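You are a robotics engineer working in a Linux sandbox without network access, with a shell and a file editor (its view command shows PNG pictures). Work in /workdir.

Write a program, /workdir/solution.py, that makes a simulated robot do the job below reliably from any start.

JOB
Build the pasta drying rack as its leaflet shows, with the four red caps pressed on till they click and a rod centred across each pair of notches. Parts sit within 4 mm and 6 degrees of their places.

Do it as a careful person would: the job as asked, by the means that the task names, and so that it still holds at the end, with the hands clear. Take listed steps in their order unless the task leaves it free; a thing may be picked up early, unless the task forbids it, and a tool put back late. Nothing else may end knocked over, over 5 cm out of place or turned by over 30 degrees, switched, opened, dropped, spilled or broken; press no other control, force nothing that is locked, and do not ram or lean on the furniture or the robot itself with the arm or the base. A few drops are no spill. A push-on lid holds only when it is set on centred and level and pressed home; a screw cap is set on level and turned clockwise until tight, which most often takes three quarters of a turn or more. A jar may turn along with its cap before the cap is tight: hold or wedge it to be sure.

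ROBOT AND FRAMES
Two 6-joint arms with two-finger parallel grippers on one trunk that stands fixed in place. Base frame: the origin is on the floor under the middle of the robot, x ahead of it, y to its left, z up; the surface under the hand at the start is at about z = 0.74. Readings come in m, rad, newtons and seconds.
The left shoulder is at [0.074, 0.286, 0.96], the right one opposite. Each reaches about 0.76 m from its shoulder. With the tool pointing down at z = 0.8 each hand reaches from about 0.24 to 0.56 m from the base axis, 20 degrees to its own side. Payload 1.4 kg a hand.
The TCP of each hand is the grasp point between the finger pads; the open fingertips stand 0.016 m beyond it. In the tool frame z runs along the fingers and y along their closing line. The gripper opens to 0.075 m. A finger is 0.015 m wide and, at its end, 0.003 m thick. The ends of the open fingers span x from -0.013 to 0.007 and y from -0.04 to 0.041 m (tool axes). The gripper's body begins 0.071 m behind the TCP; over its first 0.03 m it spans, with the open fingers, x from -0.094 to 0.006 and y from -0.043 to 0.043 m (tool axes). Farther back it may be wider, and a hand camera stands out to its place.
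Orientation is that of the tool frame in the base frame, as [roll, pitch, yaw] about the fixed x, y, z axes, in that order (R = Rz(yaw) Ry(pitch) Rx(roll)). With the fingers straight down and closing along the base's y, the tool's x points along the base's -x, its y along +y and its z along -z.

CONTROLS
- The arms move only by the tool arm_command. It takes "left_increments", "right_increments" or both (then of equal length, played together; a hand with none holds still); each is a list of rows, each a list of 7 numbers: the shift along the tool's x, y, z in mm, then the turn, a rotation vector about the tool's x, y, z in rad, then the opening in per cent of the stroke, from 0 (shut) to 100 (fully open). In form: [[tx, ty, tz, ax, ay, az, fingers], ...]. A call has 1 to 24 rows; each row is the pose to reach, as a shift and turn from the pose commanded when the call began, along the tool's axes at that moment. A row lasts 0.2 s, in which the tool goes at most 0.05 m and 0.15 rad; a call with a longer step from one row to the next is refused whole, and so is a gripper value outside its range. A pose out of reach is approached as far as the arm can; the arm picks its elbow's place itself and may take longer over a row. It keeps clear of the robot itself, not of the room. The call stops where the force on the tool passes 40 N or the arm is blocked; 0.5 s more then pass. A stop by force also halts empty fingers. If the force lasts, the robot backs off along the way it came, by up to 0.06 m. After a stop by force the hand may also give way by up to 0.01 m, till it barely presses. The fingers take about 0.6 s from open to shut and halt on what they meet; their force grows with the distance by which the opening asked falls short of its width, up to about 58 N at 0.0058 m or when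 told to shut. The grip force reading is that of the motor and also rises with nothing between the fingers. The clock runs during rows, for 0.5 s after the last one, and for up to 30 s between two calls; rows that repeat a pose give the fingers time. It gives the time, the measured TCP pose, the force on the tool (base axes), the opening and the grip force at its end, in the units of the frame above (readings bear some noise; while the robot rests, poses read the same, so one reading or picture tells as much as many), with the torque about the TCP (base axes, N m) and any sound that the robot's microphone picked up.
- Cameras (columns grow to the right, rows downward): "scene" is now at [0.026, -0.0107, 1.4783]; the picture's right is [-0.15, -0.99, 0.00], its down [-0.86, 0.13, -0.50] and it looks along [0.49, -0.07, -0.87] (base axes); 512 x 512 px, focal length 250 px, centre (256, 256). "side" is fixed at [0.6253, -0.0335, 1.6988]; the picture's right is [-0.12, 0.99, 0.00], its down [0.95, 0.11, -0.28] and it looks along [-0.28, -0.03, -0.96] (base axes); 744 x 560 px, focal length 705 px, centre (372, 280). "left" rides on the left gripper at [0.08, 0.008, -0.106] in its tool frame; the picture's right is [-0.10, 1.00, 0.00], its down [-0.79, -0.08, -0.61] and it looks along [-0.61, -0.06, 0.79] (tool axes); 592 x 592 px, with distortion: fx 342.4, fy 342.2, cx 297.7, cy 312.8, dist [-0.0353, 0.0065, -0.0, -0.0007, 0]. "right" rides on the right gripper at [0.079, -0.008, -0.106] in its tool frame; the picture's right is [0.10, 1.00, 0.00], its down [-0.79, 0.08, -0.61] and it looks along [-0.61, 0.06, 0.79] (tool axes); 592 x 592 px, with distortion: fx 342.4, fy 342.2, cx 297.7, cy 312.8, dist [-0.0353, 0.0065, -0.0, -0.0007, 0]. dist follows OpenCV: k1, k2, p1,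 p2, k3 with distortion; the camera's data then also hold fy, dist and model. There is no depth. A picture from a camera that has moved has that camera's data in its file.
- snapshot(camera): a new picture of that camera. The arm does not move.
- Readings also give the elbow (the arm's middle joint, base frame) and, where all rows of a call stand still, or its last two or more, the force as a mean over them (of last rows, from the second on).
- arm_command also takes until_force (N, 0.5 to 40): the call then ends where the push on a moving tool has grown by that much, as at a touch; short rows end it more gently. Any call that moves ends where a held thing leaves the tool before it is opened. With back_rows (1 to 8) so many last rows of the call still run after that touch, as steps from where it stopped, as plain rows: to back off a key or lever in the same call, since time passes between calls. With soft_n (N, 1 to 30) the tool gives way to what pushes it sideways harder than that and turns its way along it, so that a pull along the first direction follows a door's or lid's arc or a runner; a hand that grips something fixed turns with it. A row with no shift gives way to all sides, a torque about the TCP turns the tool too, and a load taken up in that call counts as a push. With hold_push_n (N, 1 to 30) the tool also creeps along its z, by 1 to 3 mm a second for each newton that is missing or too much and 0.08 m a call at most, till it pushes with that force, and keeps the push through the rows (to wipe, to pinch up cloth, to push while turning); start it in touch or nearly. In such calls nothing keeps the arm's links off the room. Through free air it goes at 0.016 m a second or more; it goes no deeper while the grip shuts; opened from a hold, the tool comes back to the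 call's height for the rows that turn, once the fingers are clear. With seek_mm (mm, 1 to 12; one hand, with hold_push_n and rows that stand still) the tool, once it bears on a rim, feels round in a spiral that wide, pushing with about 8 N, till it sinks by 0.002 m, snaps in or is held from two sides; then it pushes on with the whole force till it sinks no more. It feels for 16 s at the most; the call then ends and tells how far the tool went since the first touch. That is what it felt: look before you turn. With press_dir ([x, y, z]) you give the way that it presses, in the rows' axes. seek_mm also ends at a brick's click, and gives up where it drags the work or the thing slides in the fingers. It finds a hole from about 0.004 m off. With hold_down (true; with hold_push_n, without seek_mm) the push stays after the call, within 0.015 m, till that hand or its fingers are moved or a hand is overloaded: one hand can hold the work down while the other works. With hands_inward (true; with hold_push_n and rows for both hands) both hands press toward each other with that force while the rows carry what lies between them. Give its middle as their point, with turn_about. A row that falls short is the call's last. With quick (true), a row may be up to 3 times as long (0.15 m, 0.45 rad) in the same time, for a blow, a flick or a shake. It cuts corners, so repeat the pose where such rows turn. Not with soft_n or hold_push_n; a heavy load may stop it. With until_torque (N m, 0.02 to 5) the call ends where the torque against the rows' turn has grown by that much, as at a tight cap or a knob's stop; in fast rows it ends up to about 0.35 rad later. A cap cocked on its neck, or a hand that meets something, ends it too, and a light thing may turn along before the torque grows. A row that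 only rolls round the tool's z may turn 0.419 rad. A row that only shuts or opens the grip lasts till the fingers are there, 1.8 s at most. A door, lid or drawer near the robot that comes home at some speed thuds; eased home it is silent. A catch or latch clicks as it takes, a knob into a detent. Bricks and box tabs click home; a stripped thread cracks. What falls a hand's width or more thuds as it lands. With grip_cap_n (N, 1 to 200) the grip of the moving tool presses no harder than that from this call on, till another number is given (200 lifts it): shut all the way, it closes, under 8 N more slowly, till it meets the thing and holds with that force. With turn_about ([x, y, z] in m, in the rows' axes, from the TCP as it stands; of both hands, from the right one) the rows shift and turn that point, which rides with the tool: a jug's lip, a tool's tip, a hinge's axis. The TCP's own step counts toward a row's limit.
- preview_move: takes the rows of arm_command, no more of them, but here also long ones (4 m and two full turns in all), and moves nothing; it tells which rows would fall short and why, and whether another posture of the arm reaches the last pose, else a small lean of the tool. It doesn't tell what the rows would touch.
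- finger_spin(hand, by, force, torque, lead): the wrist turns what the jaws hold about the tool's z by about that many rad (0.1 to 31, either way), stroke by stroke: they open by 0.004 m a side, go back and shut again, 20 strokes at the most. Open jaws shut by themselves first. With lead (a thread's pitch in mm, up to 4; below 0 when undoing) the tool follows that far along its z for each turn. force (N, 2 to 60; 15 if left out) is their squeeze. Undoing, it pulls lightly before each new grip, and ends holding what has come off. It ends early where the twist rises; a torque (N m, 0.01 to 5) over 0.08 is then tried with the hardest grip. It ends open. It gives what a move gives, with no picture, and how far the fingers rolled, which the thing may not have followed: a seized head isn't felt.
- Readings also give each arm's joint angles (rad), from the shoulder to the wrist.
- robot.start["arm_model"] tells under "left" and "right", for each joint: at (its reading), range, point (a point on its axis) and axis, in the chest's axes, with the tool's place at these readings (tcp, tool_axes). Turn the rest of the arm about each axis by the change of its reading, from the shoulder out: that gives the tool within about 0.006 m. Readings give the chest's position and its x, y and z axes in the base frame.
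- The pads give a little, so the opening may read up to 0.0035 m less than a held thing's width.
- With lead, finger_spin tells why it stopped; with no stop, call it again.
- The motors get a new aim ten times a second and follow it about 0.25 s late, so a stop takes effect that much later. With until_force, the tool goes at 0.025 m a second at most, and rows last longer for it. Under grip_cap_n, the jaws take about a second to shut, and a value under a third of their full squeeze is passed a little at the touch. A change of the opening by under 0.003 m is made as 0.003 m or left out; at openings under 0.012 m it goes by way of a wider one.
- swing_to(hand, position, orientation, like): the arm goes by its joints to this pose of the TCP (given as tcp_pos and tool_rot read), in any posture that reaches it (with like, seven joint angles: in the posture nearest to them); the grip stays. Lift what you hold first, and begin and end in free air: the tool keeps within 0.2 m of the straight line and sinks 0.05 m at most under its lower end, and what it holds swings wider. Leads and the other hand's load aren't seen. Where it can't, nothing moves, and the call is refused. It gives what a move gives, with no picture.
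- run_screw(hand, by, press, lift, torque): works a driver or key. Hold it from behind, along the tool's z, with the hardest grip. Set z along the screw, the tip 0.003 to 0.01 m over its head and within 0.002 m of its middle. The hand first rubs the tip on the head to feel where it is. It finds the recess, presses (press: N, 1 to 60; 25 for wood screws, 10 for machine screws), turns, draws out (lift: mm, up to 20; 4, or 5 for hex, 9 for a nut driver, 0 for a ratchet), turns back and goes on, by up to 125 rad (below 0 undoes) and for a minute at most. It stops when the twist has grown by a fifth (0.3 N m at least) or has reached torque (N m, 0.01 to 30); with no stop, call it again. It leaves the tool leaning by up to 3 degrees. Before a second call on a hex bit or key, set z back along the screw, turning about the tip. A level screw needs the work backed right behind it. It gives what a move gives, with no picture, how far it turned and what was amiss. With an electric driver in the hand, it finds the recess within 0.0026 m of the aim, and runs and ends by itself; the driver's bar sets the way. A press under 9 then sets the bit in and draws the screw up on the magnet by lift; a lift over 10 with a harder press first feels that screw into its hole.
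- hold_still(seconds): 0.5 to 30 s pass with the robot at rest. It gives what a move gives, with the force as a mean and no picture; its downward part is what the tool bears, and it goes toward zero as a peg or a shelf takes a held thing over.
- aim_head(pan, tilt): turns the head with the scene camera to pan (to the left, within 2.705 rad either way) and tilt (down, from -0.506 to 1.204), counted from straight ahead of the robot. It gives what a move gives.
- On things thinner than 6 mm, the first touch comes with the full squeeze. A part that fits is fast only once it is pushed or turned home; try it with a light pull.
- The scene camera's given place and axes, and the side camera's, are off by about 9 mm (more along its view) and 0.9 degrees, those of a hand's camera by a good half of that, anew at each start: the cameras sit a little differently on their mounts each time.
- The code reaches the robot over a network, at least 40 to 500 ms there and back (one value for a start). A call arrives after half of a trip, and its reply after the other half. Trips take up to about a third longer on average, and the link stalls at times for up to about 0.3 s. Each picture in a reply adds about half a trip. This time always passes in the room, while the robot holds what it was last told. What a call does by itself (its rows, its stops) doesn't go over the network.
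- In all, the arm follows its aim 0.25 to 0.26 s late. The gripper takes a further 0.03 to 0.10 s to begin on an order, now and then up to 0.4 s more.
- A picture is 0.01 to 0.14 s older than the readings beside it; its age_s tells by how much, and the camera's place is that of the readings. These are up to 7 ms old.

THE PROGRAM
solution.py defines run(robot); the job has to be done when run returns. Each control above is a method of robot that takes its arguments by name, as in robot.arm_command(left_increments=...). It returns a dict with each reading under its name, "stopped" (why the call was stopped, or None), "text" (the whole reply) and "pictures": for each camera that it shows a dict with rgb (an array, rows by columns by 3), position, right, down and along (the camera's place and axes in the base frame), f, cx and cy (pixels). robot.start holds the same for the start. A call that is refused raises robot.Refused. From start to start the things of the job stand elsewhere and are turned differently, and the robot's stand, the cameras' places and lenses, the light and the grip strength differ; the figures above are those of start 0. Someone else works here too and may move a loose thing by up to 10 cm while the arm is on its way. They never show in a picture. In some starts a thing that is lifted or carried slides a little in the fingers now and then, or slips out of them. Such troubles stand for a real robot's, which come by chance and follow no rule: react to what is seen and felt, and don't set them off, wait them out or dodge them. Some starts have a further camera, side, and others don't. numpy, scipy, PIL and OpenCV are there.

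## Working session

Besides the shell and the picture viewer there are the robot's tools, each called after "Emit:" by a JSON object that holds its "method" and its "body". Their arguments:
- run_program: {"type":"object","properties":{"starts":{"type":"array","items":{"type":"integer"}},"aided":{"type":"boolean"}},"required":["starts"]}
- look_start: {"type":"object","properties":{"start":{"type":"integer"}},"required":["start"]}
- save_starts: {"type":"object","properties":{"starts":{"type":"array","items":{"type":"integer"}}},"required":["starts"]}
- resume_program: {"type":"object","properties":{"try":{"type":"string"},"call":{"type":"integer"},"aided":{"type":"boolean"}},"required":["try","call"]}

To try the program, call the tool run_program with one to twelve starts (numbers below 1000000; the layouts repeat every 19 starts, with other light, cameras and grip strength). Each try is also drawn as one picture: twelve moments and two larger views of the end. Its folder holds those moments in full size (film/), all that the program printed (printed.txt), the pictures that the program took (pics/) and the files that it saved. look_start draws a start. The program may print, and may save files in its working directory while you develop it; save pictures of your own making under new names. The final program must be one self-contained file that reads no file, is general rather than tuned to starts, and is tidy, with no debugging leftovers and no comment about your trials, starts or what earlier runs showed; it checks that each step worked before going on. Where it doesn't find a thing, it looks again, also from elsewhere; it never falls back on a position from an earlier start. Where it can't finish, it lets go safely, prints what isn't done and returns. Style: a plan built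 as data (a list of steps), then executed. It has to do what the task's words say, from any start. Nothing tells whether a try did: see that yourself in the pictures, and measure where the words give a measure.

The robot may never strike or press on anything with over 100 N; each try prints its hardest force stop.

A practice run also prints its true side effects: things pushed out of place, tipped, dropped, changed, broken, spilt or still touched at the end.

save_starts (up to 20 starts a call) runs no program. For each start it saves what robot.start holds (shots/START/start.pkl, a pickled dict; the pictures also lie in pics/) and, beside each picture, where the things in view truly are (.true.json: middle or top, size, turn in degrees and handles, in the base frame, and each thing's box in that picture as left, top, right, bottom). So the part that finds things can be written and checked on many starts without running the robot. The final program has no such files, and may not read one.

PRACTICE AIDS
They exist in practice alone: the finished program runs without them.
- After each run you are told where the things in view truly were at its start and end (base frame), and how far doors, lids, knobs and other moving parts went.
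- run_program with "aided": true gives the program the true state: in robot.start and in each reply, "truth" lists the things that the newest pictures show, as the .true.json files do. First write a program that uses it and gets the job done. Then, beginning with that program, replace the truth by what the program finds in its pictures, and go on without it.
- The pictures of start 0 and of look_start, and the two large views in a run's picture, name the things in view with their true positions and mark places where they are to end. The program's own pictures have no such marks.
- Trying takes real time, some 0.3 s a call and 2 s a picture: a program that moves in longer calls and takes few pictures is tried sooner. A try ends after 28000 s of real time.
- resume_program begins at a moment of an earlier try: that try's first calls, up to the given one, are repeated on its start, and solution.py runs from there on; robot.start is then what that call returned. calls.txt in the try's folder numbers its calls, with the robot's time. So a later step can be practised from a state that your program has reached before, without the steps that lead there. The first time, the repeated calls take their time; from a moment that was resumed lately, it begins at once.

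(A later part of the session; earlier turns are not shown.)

```bash
cd /workdir && ls src tmp runs && wc -l src/*.py && cat src/a_geom.py src/b_shapes.py src/c_belief.py
```

```text
runs:
002_start9
003_start9
004_start0
004_start19
004_start3
004_start8
005_start3
006_start3
007_start3
008_start0
008_start8
009_start0
010_start0
011_start0
012_start0
013_start0
014_start0
015_start0
016_start0
017_start0
018_start0
019_start0
020_start0
021_start0
022_start1
022_start2
022_start3
022_start4
022_start5
022_start6
023_start1
024_start3
025_start3
026_start3
027_start10
027_start11
027_start12
027_start13
027_start14
027_start15
027_start16
027_start17
027_start7
027_start8
028_start18
028_start8
028_start9
099_start12

src:
a_geom.py
b_shapes.py
c_belief.py
d_view.py
e_world.py
exp_common.py
f_arm.py
g_grasp.py
h_search.py
i_handle.py
x_dev.py
y_steps.py
z_plan.py
zz_dev.py

tmp:
a.png
a.txt
b.txt
c1.py
cal1.pkl
cal1.py
cal2.pkl
cal2.py
cal3.py
cal4.py
cal5.pkl
cal5.py
capfit.pkl
col.py
crop.py
d1.txt
d2.txt
dd.sh
dry.py
e1.py
e2.py
e3.py
e4.py
e5.py
e6.py
ed.py
f1.py
f2.py
fin.py
force.py
fr.py
h1.py
h2.py
h3.py
h4.py
j.py
k1.py
kin.py
l1.py
lag.py
lay.py
ld.py
leaf.png
m.png
m0.png
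m2.png
mont.py
mv.py
n.sh
o.txt
o0.txt
o1 2 3.txt
o1.txt
o2.txt
o4 5 6.txt
ov.py
ov441.png
ov444.png
ov446.png
ov458.png
ov49.png
ov59.png
ov61.png
ov83.png
ov85.png
ov89.png
ov91.png
ov94.png
p1.py
p2.py
p3.py
pic.py
probe_tail.py
q1.py
q2.py
q3.py
reach.py
rect.py
s.py
s1.py
scene0.png
side0.png
sides0.png
sides1.png
sides2.png
solution_022.py
t.py
t10.py
t11.py
t12.py
t13.py
t14.py
t2.py
t3.py
t4.py
t5.py
t6.py
t7.py
t8.py
t9.py
tri.py
v0.py
w2.py
why.py
z.py
   158 src/a_geom.py
   167 src/b_shapes.py
   146 src/c_belief.py
   246 src/d_view.py
   286 src/e_world.py
    69 src/exp_common.py
   269 src/f_arm.py
    95 src/g_grasp.py
    95 src/h_search.py
   310 src/i_handle.py
    68 src/x_dev.py
   162 src/y_steps.py
    64 src/z_plan.py
    10 src/zz_dev.py
  2145 total
"""Builds the pasta drying rack: posts into the base, rails onto the posts, caps onto the pins, rods into the notches.

The hand cameras find the parts. One Kalman filter holds the parts' poses together with the errors of the arms'
readings, so every move is aimed by what was last seen, and every step is checked in a new picture.
"""
import itertools
from collections import namedtuple
from contextlib import suppress
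from functools import cached_property, partial

import cv2
import numpy as np
from scipy import ndimage
from scipy.sparse.csgraph import dijkstra
from scipy.spatial import ConvexHull

# ---------------------------------------------------------------- poses

UP = np.array([0.0, 0.0, 1.0])


def unit(v):
    return v / np.maximum(np.linalg.norm(v, axis=-1, keepdims=True), 1e-12)


def skew(v):
    return np.array([[0, -v[2], v[1]], [v[2], 0, -v[0]], [-v[1], v[0], 0]])


def shift(x=0.0, y=0.0, z=0.0):
    pose = np.eye(4)
    pose[:3, 3] = x, y, z
    return pose


def turn(axis, angle):
    """Rotation about the x (0), y (1) or z (2) axis."""
    pose, i, j = np.eye(4), (axis + 1) % 3, (axis + 2) % 3
    pose[i, i] = pose[j, j] = np.cos(angle)
    pose[j, i] = np.sin(angle)
    pose[i, j] = -pose[j, i]
    return pose


def twist(v):
    """The pose with shift v[:3] and rotation vector v[3:]."""
    pose = shift(*v[:3])
    pose[:3, :3] = cv2.Rodrigues(np.array(v[3:], float))[0]
    return pose


def untwist(pose):
    r = pose[:3, :3]
    axis = np.array([r[2, 1] - r[1, 2], r[0, 2] - r[2, 0], r[1, 0] - r[0, 1]]) / 2
    return np.r_[pose[:3, 3], unit(axis) * np.arctan2(np.linalg.norm(axis), (np.trace(r) - 1) / 2)]


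def inverse(pose):
    out = np.eye(4)
    out[:3, :3] = pose[:3, :3].T
    out[:3, 3] = -pose[:3, 3] @ pose[:3, :3]
    return out


def carry(pose, points):
    return np.asarray(points) @ pose[:3, :3].T + pose[:3, 3]


def adjoint(pose):
    """Takes a small motion given in a frame's own axes to the same motion about the world's origin."""
    out = np.zeros((6, 6))
    out[:3, :3] = out[3:, 3:] = pose[:3, :3]
    out[:3, 3:] = skew(pose[:3, 3]) @ pose[:3, :3]
    return out


def from_reading(position, angles):
    return shift(*position) @ turn(2, angles[2]) @ turn(1, angles[1]) @ turn(0, angles[0])


def to_angles(pose):
    return [np.arctan2(pose[2, 1], pose[2, 2]), -np.arcsin(pose[2, 0]), np.arctan2(pose[1, 0], pose[0, 0])]


def heading(v):
    return np.arctan2(v[1], v[0])


def hand_pose(position, yaw, tilt):
    """The tool at a position, facing yaw, its fingers tilted forward from straight down."""
    return shift(*position) @ turn(2, yaw) @ turn(1, np.pi - tilt)


# ---------------------------------------------------------------- arm kinematics

SIDE = {'left': -1, 'right': 1}
JOINT_RANGE = np.array([[-2.58, 3.0], [-1.535, 2.059], [0.035, 3.054], [-1.535, 1.535], [0.035, 3.106],
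                        [-2.059, 2.059]])
SHOULDER_OFFSET, UPPER_ARM, FOREARM, FOREARM_OFFSET, WRIST_DROP = 0.02, 0.264, 0.245, 0.06, 0.074
WRIST_TO_TCP = np.array([0.044, 0.0, 0.1663])


def arm_root(hand):
    return shift(0.06, -0.3 * SIDE[hand], 0.96)


def links(hand, q):
    """The frames after each of the six joints, then the tool's."""
    side = SIDE[hand]
    steps = [turn(2, side * q[0]),
             shift(x=SHOULDER_OFFSET) @ turn(1, q[1]),
             shift(z=UPPER_ARM) @ turn(1, q[2] - np.pi / 2),
             shift(FOREARM, 0, FOREARM_OFFSET) @ turn(1, q[3] - np.pi / 2),
             shift(z=-WRIST_DROP) @ turn(0, side * (np.pi / 2 - q[4])),
             turn(2, -side * q[5]),
             turn(1, np.pi) @ shift(*WRIST_TO_TCP)]
    return list(itertools.accumulate(steps, np.matmul, initial=arm_root(hand)))[1:]


def joint_motions(hand, frames):
    """One column a joint: the motion about the world's origin that a turn of it gives."""
    side = SIDE[hand]
    axes = np.array([sign * frame[:3, k] for frame, k, sign in
                     zip(frames, (2, 1, 1, 1, 0, 2), (side, 1, 1, 1, -side, -side))])
    return np.vstack([np.cross([frame[:3, 3] for frame in frames[:6]], axes).T, axes.T])


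def point_motions(hand, q, point):
    """How a point that rides with the tool moves with each joint."""
    motions = joint_motions(hand, links(hand, q))
    return motions[:3] - skew(point) @ motions[3:]


def joints_for(hand, pose):
    """The joint angles for a tool pose, elbow up, or None beyond reach."""
    side = SIDE[hand]
    wrist = carry(pose, -WRIST_TO_TCP) - arm_root(hand)[:3, 3]
    azimuth = heading(wrist)
    m = turn(2, -azimuth) @ pose @ turn(1, np.pi)
    pitch, lean, roll = np.arctan2(m[0, 2], m[2, 2]), -np.arcsin(np.clip(m[1, 2], -1, 1)), np.arctan2(m[1, 0], m[1, 1])
    out = np.hypot(*wrist[:2]) - SHOULDER_OFFSET + WRIST_DROP * np.sin(pitch)
    up = wrist[2] + WRIST_DROP * np.cos(pitch)
    lower = np.hypot(FOREARM, FOREARM_OFFSET)
    cosine = (out ** 2 + up ** 2 - UPPER_ARM ** 2 - lower ** 2) / (2 * UPPER_ARM * lower)
    if abs(cosine) >= 1:
        return None
    bend = np.arccos(cosine)
    q1 = np.arctan2(out, up) - np.arctan2(lower * np.sin(bend), UPPER_ARM + lower * cosine)
    q2 = bend + np.arctan2(FOREARM_OFFSET, FOREARM)
    return np.array([side * azimuth, q1, q2, pitch - q1 - q2 + np.pi, np.pi / 2 - side * lean, -side * roll])


def joint_room(q):
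    """How far the joints are from their limits and the elbow from being stretched out."""
    if q is None:
        return -1.0
    return min((q - JOINT_RANGE[:, 0]).min(), (JOINT_RANGE[:, 1] - q).min(), (q[2] - 0.5) / 2)


# ---------------------------------------------------------------- shapes

TAN, RED, BROWN, BRIGHT, NEAR_TAN, NEAR_RED, OTHER = range(7)


class Solid:
    """A convex piece: corners for its outline, face planes for rays and gaps, and points on its skin."""

    def __init__(self, corners, every=1, spacing=0.007):
        self.corners = np.array(corners, float)
        hull = ConvexHull(self.corners[::every])
        self.planes = np.unique(hull.equations.round(6), axis=0)
        skin = []
        for a, b, c in hull.points[hull.simplices]:
            n = int(max(np.linalg.norm(b - a), np.linalg.norm(c - a), np.linalg.norm(c - b)) / spacing) + 1
            u, v = np.nonzero(np.add.outer(np.arange(n + 1), np.arange(n + 1)) <= n)
            skin.append(a + np.outer(u / n, b - a) + np.outer(v / n, c - a))
        skin = np.vstack(skin)
        skin = skin[np.argsort(-np.linalg.norm(skin - skin.mean(0), axis=1))]
        self.skin = skin[np.unique(np.floor(skin / spacing), axis=0, return_index=True)[1]]


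class Shape:
    """A thing of one colour, made of convex pieces, with round holes (x, y, z, radius) in its top."""

    def __init__(self, colour, solids, holes=()):
        self.colour, self.solids, self.holes = colour, solids, holes
        self.planes = np.vstack([solid.planes for solid in solids])
        self.starts = np.cumsum([0] + [len(solid.planes) for solid in solids[:-1]])
        self.skin = np.vstack([solid.skin for solid in solids])
        self.corners = np.vstack([solid.corners for solid in solids])


def box(xs, ys, zs, spacing=0.007):
    return Solid(list(itertools.product(xs, ys, zs)), spacing=spacing)


def circle(radius, z=0.0, n=48):
    angles = np.arange(n) * 2 * np.pi / n
    return np.c_[radius * np.cos(angles), radius * np.sin(angles), np.full(n, z)]


def lathe(*profile, centre=(0, 0, 0), spacing=0.007):
    """A turned piece with (radius, z) along its profile."""
    return Solid(np.vstack([circle(radius, z) for radius, z in profile]) + centre, 4, spacing)


def tube(radius, low, high):
    return lathe(*[(radius, z) for z in np.linspace(low, high, 5)])


# The base's origin is the middle of its top, a post's its lower shoulder, a rail's and a cap's the middle of the
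# underside, a rod's its middle. Posts, caps and rods have their axis along z, rails and the base their length along y.
TABLE_Z = 0.74
BASE_HEIGHT, HOLE_X, HOLE_Y = 0.028, 0.052, 0.110
TENON, POST_BODY, PIN = 0.021, 0.150, 0.034
POST_RADIUS, PIN_RADIUS = 0.009, 0.004
RAIL_HEIGHT, NOTCH_FLOOR, NOTCH_PITCH, NOTCH_WIDTH, CHAMFER = 0.022, 0.011, 0.033, 0.0134, 0.0015
NOTCHES = NOTCH_PITCH * (np.arange(6) - 2.5)
CAP_RADIUS, CAP_HEIGHT = 0.0109, 0.0205
ROD_RADIUS, ROD_LENGTH = 0.006, 0.19
CORNERS = [(x * HOLE_X, y * HOLE_Y) for x, y in ((1, 1), (1, -1), (-1, 1), (-1, -1))]


def tooth(low, high):
    """The stretch of a rail between two notches, or between a notch and the rail's end."""
    tops = [y if abs(y) > HOLE_Y else y + inward * CHAMFER for y, inward in ((low, 1), (high, -1))]
    section = [(y, z) for y in (low, high) for z in (0.0, RAIL_HEIGHT - CHAMFER)] + [(y, RAIL_HEIGHT) for y in tops]
    return Solid([(x, y, z) for x in (-0.01, 0.01) for y, z in section])


def rail_solids():
    walls = np.r_[-0.122, np.add.outer(NOTCHES, [-NOTCH_WIDTH / 2, NOTCH_WIDTH / 2]).ravel(), 0.122]
    return [box((-0.01, 0.01), (-0.122, 0.122), (0, NOTCH_FLOOR))] + [tooth(*ends) for ends in walls.reshape(-1, 2)]


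BASE = Shape(BROWN, [box((-0.07, 0.07), (-0.128, 0.128), (-BASE_HEIGHT, 0), 0.03)],
             [(x, y, 0.0, 0.006) for x, y in CORNERS])
POST = Shape(TAN, [tube(POST_RADIUS, 0, POST_BODY),
                   lathe((0.0045, -TENON), (0.0059, -TENON + 0.002), (0.0059, 0)),
                   lathe((PIN_RADIUS, POST_BODY), (PIN_RADIUS, POST_BODY + PIN - 0.003), (0.002, POST_BODY + PIN))])
RAIL = Shape(BROWN, rail_solids(), [(0.0, y, RAIL_HEIGHT, 0.0044) for y in (-HOLE_Y, HOLE_Y)])
CAP = Shape(RED, [lathe((CAP_RADIUS, 0), (CAP_RADIUS, 0.016), (0.0096, 0.0192), (0.006, 0.0202), (0.002, CAP_HEIGHT))])
ROD = Shape(TAN, [tube(ROD_RADIUS, -ROD_LENGTH / 2, ROD_LENGTH / 2)])

# A finger in the tool's axes, its inner face at y = 0: (z, x of its far edge, thickness) from the tip back.
FINGER_SECTIONS = [(0.016, -0.005, 0.003), (-0.0105, -0.026, 0.0075), (-0.03, -0.05, 0.0155), (-0.042, -0.094, 0.021),
                   (-0.068, -0.094, 0.026)]
FINGER_TIPS = np.array([[0.0065, -0.039, 0.016], [0.0065, 0.039, 0.016]])
STROKE = 0.075


def finger(side):
    pieces = zip(FINGER_SECTIONS, FINGER_SECTIONS[1:])
    return Shape(OTHER, [Solid([(x, side * y, z) for z, far, thick in ends for x in (far, 0.007) for y in (0, thick)],
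                               spacing=0.005 if ends[0][0] > 0 else 0.01) for ends in pieces])


FINGERS = {side: finger(side) for side in (-1, 1)}
PALM = Shape(OTHER, [box((-0.1, 0.007), (-0.043, 0.043), (-0.095, -0.062), 0.012),
                     lathe((0.031, -0.2), (0.031, -0.095), centre=(-0.044, 0, 0), spacing=0.02)])
CAMERA = Shape(OTHER, [Solid(carry(shift(0.086, 0, -0.121) @ turn(1, -0.68), box(*[(-0.013, 0.013)] * 3).corners)),
                       box((-0.02, 0.07), (-0.012, 0.012), (-0.125, -0.106), 0.012)])
WRIST = Shape(OTHER, [box((-0.035, 0.09), (-0.035, 0.035), (-0.108, 0.035), 0.025)])
LOWER_ARM = Shape(OTHER, [box((-0.03, FOREARM), (-0.035, 0.035), (0.0, 0.095), 0.03)])
UPPER_LINK = Shape(OTHER, [box((-0.04, 0.04), (-0.04, 0.04), (0, UPPER_ARM), 1.0)])
SIGHT_LINE = np.linspace([0.07, 0, -0.09], [0.04, 0, -0.04], 8)
TABLE = Shape(OTHER, [box((0, 1.2), (-1, 1), (0.6, TABLE_Z), 1.0)])
TRUNK = Shape(OTHER, [box((-0.08, 0.167), (-0.46, 0.46), (0.792, 0.862), 1.0)])
NECK = Shape(OTHER, [lathe((0.05, 0.86), (0.05, 1.5), spacing=1.0)])
PEDESTAL = Shape(OTHER, [lathe((0.06, -0.1), (0.06, 0.04), spacing=1.0)])
# The room that the leaflet takes where it leans behind the base, and the two bars of the rods' cradle.
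LEAFLET = Shape(OTHER, [Solid([(x, y, z) for y in (-0.2, 0.3) for x, z in ((0.19, 0), (0.36, 0.3), (0.36, 0))], 1, 1.0)])
CRADLE = Shape(OTHER, [box((x - 0.006, x + 0.006), (-0.08, 0.08), (0, 0.017), 1.0) for x in (-0.06, 0.06)])


def arm_pieces(hand, q, opening, tool=None):
    """The shapes of a hand and its lower arm, each with its pose."""
    frames = links(hand, q)
    tool = frames[-1] if tool is None else tool
    return [(FINGERS[side], tool @ shift(y=side * opening / 2)) for side in FINGERS] + [
        (PALM, tool), (CAMERA, tool @ shift(y=-0.007 * SIDE[hand])), (WRIST, frames[3]), (LOWER_ARM, frames[2])]


class Scene:
    """Shapes at their poses, to cast rays at and to measure gaps to."""

    def __init__(self, pieces):
        self.pieces = pieces
        self.colours = np.array([shape.colour for shape, _ in pieces] + [OTHER])

    @cached_property
    def boxes(self):
        corners = [carry(pose, shape.corners) for shape, pose in self.pieces]
        return np.array([points.min(0) for points in corners]), np.array([points.max(0) for points in corners])

    @cached_property
    def slender(self):
        """The skins of the wooden and red pieces, which would fit between the points of a coarser skin."""
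        return np.vstack([carry(pose, shape.skin) for shape, pose in self.pieces if shape.colour != OTHER] + [UP * 9])

    def hit(self, rays):
        """For each ray from the origin the number of the piece that it meets first (-1 for none), and how far off."""
        first, distance = np.full(len(rays), -1), np.full(len(rays), np.inf)
        for number, (shape, pose) in enumerate(self.pieces):
            planes = (shape.planes @ inverse(pose)).astype(np.float32)
            slope = planes[:, :3] @ rays.T.astype(np.float32) + 1e-12
            reach = -planes[:, 3:] / slope
            enter = np.maximum.reduceat(np.where(slope < 0, reach, -np.inf), shape.starts)
            leave = np.minimum.reduceat(np.where(slope > 0, reach, np.inf), shape.starts)
            enter = np.where((enter < leave) & (enter > 0), enter, np.inf).min(0)
            first, distance = np.where(enter < distance, number, first), np.minimum(enter, distance)
        return first, distance

    def gap(self, points, enough=0.03):
        """The least distance of the points from the pieces, if it is less than enough."""
        (lows, highs), points, reach = self.boxes, points.T.copy(), max(enough, 0.0)
        for k in np.nonzero((lows < points.max(1) + reach).all(1) & (highs > points.min(1) - reach).all(1))[0]:
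            near = points[:, ((points > lows[k, :, None] - reach) & (points < highs[k, :, None] + reach)).all(0)]
            if near.size:
                shape, pose = self.pieces[k]
                planes = shape.planes @ inverse(pose)
                enough = min(enough, np.maximum.reduceat(planes[:, :3] @ near + planes[:, 3:], shape.starts).min())
                reach = max(enough, 0.0)
        return enough


# ---------------------------------------------------------------- the estimate

def covariance(sigma):
    """From standard deviations, or from a matrix whose columns are the independent errors."""
    return np.diag(np.square(sigma)) if np.ndim(sigma) == 1 else sigma @ sigma.T


class Belief:
    """A Kalman filter over blocks of unknowns."""

    def __init__(self):
        self.mean, self.cov = np.zeros(0), np.zeros((0, 0))

    def save(self):
        return self.mean.copy(), self.cov.copy()

    def restore(self, saved):
        self.mean, self.cov = (array.copy() for array in saved)

    def block(self, sigma):
        """Adds unknowns of mean zero and gives their indices."""
        index = len(self.mean) + np.arange(len(sigma))
        self.mean, self.cov = np.pad(self.mean, (0, len(sigma))), np.pad(self.cov, (0, len(sigma)))
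        self.cov[index, index] = np.square(sigma)
        return index

    def remake(self, index, source, sigma):
        """Lets a block's error be a linear function of the present errors (rows of source), plus new noise."""
        cross = source @ self.cov
        self.cov[index, :], self.cov[:, index] = cross, cross.T
        self.cov[np.ix_(index, index)] = cross @ source.T + covariance(sigma)

    def fade(self, index, keep, sigma):
        """Keeps a share of what is known of a block, and adds new noise."""
        self.mean[index] *= keep
        self.remake(index, np.eye(len(self.mean))[index] * np.reshape(keep, (-1, 1)), sigma)

    def observe(self, misfit, rounds=3):
        """Takes in measurements: misfit() gives their errors in standard deviations, and the errors' derivatives."""
        prior = self.mean.copy()
        for _ in range(rounds):
            error, slope = misfit()
            cross = self.cov @ slope.T
            gain = np.linalg.solve(slope @ cross + np.eye(len(error)), cross.T).T
            self.mean = prior + gain @ (slope @ (self.mean - prior) - error)
        self.cov -= gain @ cross.T
        self.cov = (self.cov + self.cov.T) / 2

    def tie(self, first, point, second, target, sigma):
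        """States that a point of one frame lies at a point of another, within sigma along the other's axes."""
        def misfit():
            (a, slope_a), (b, slope_b) = first.linearised(), second.linearised()
            at = carry(a, point)
            slope = b[:3, :3].T @ np.c_[np.eye(3), -skew(at)] @ (slope_a - slope_b)
            return (carry(inverse(b), at) - target) / sigma, slope / np.reshape(sigma, (3, 1))
        self.observe(misfit, 2)


class Frame:
    """A pose, known more or less well, relative to a parent frame or to the world."""

    def __init__(self, belief, parent, local, sigma):
        self.belief, self.index = belief, belief.block(np.zeros(6))
        self.put(parent, local, sigma)

    def put(self, parent, local, sigma):
        """Starts afresh from this guess."""
        self.parent, self.anchor = parent, local
        self.belief.fade(self.index, 0.0, sigma)

    def loosen(self, sigma, by=0.0):
        self.belief.fade(self.index, 1.0, sigma)
        self.belief.mean[self.index] += by

    def hand_over(self, parent, sigma):
        """Stays where it is, but goes with another parent from now on."""
        pose, slope = self.linearised()
        above, slope_above = parent.linearised() if parent else (np.eye(4), 0.0)
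        self.parent, self.anchor = parent, inverse(above) @ pose
        self.belief.mean[self.index] = 0
        self.belief.remake(self.index, adjoint(inverse(pose)) @ (slope - slope_above), sigma)

    @property
    def local(self):
        return self.anchor @ twist(self.belief.mean[self.index])

    @property
    def pose(self):
        return self.parent.pose @ self.local if self.parent else self.local

    def linearised(self):
        """The pose, and how it moves about the world's origin with each unknown."""
        above, slope = self.parent.linearised() if self.parent else (np.eye(4), np.zeros((6, len(self.belief.mean))))
        pose = above @ self.local
        slope[:, self.index] += adjoint(pose)
        return pose, slope


JOINT_PLAY = np.array([0.0025, 0.0015, 0.0015, 0.0015, 0.0015, 0.0015])
MID_POSTURE = np.array([0.5, 0.4, 1.4, 1.0, 1.57, 0.3])


class Stance:
    """Where a tool truly is at given joint readings. The joints have offsets, scale errors and play."""

    def __init__(self, belief, hand, q, errors=None):
        self.belief, self.hand, self.q = belief, hand, q
        self.errors = errors or (Frame(belief, None, arm_root(hand), [0.004, 0.004, 0.004, 0.015, 0.025, 0.002]),
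                                 belief.block(np.full(6, 0.04)), belief.block(np.full(6, 0.015)))
        self.play = belief.block(JOINT_PLAY)

    def move_to(self, q):
        keep = np.exp(-np.abs(q - self.q) / 0.02 - np.abs(q - self.q).max() / 0.3)
        self.belief.fade(self.play, keep, JOINT_PLAY * np.sqrt(1 - keep ** 2))
        self.q = q

    def true_joints(self, q):
        _, offset, scale = self.errors
        mean = self.belief.mean
        return q + mean[offset] + mean[scale] * (q - MID_POSTURE) + mean[self.play]

    def pose_at(self, q):
        return self.errors[0].pose @ inverse(arm_root(self.hand)) @ links(self.hand, self.true_joints(q))[-1]

    def readings_for(self, pose):
        """The joint readings at which the tool truly has this pose, or None beyond reach."""
        true = joints_for(self.hand, arm_root(self.hand) @ inverse(self.errors[0].pose) @ pose)
        if true is None:
            return None
        return MID_POSTURE + (true - self.true_joints(MID_POSTURE)) / (1 + self.belief.mean[self.errors[2]])

    @property
    def pose(self):
        return self.pose_at(self.q)

    def linearised(self):
        root, offset, scale = self.errors
        pose, slope = root.linearised()
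        lean = pose @ inverse(arm_root(self.hand))
        frames = links(self.hand, self.true_joints(self.q))
        motions = adjoint(lean) @ joint_motions(self.hand, frames)
        slope[:, offset] = slope[:, self.play] = motions
        slope[:, scale] = motions * (self.q - MID_POSTURE)
        return lean @ frames[-1], slope
```

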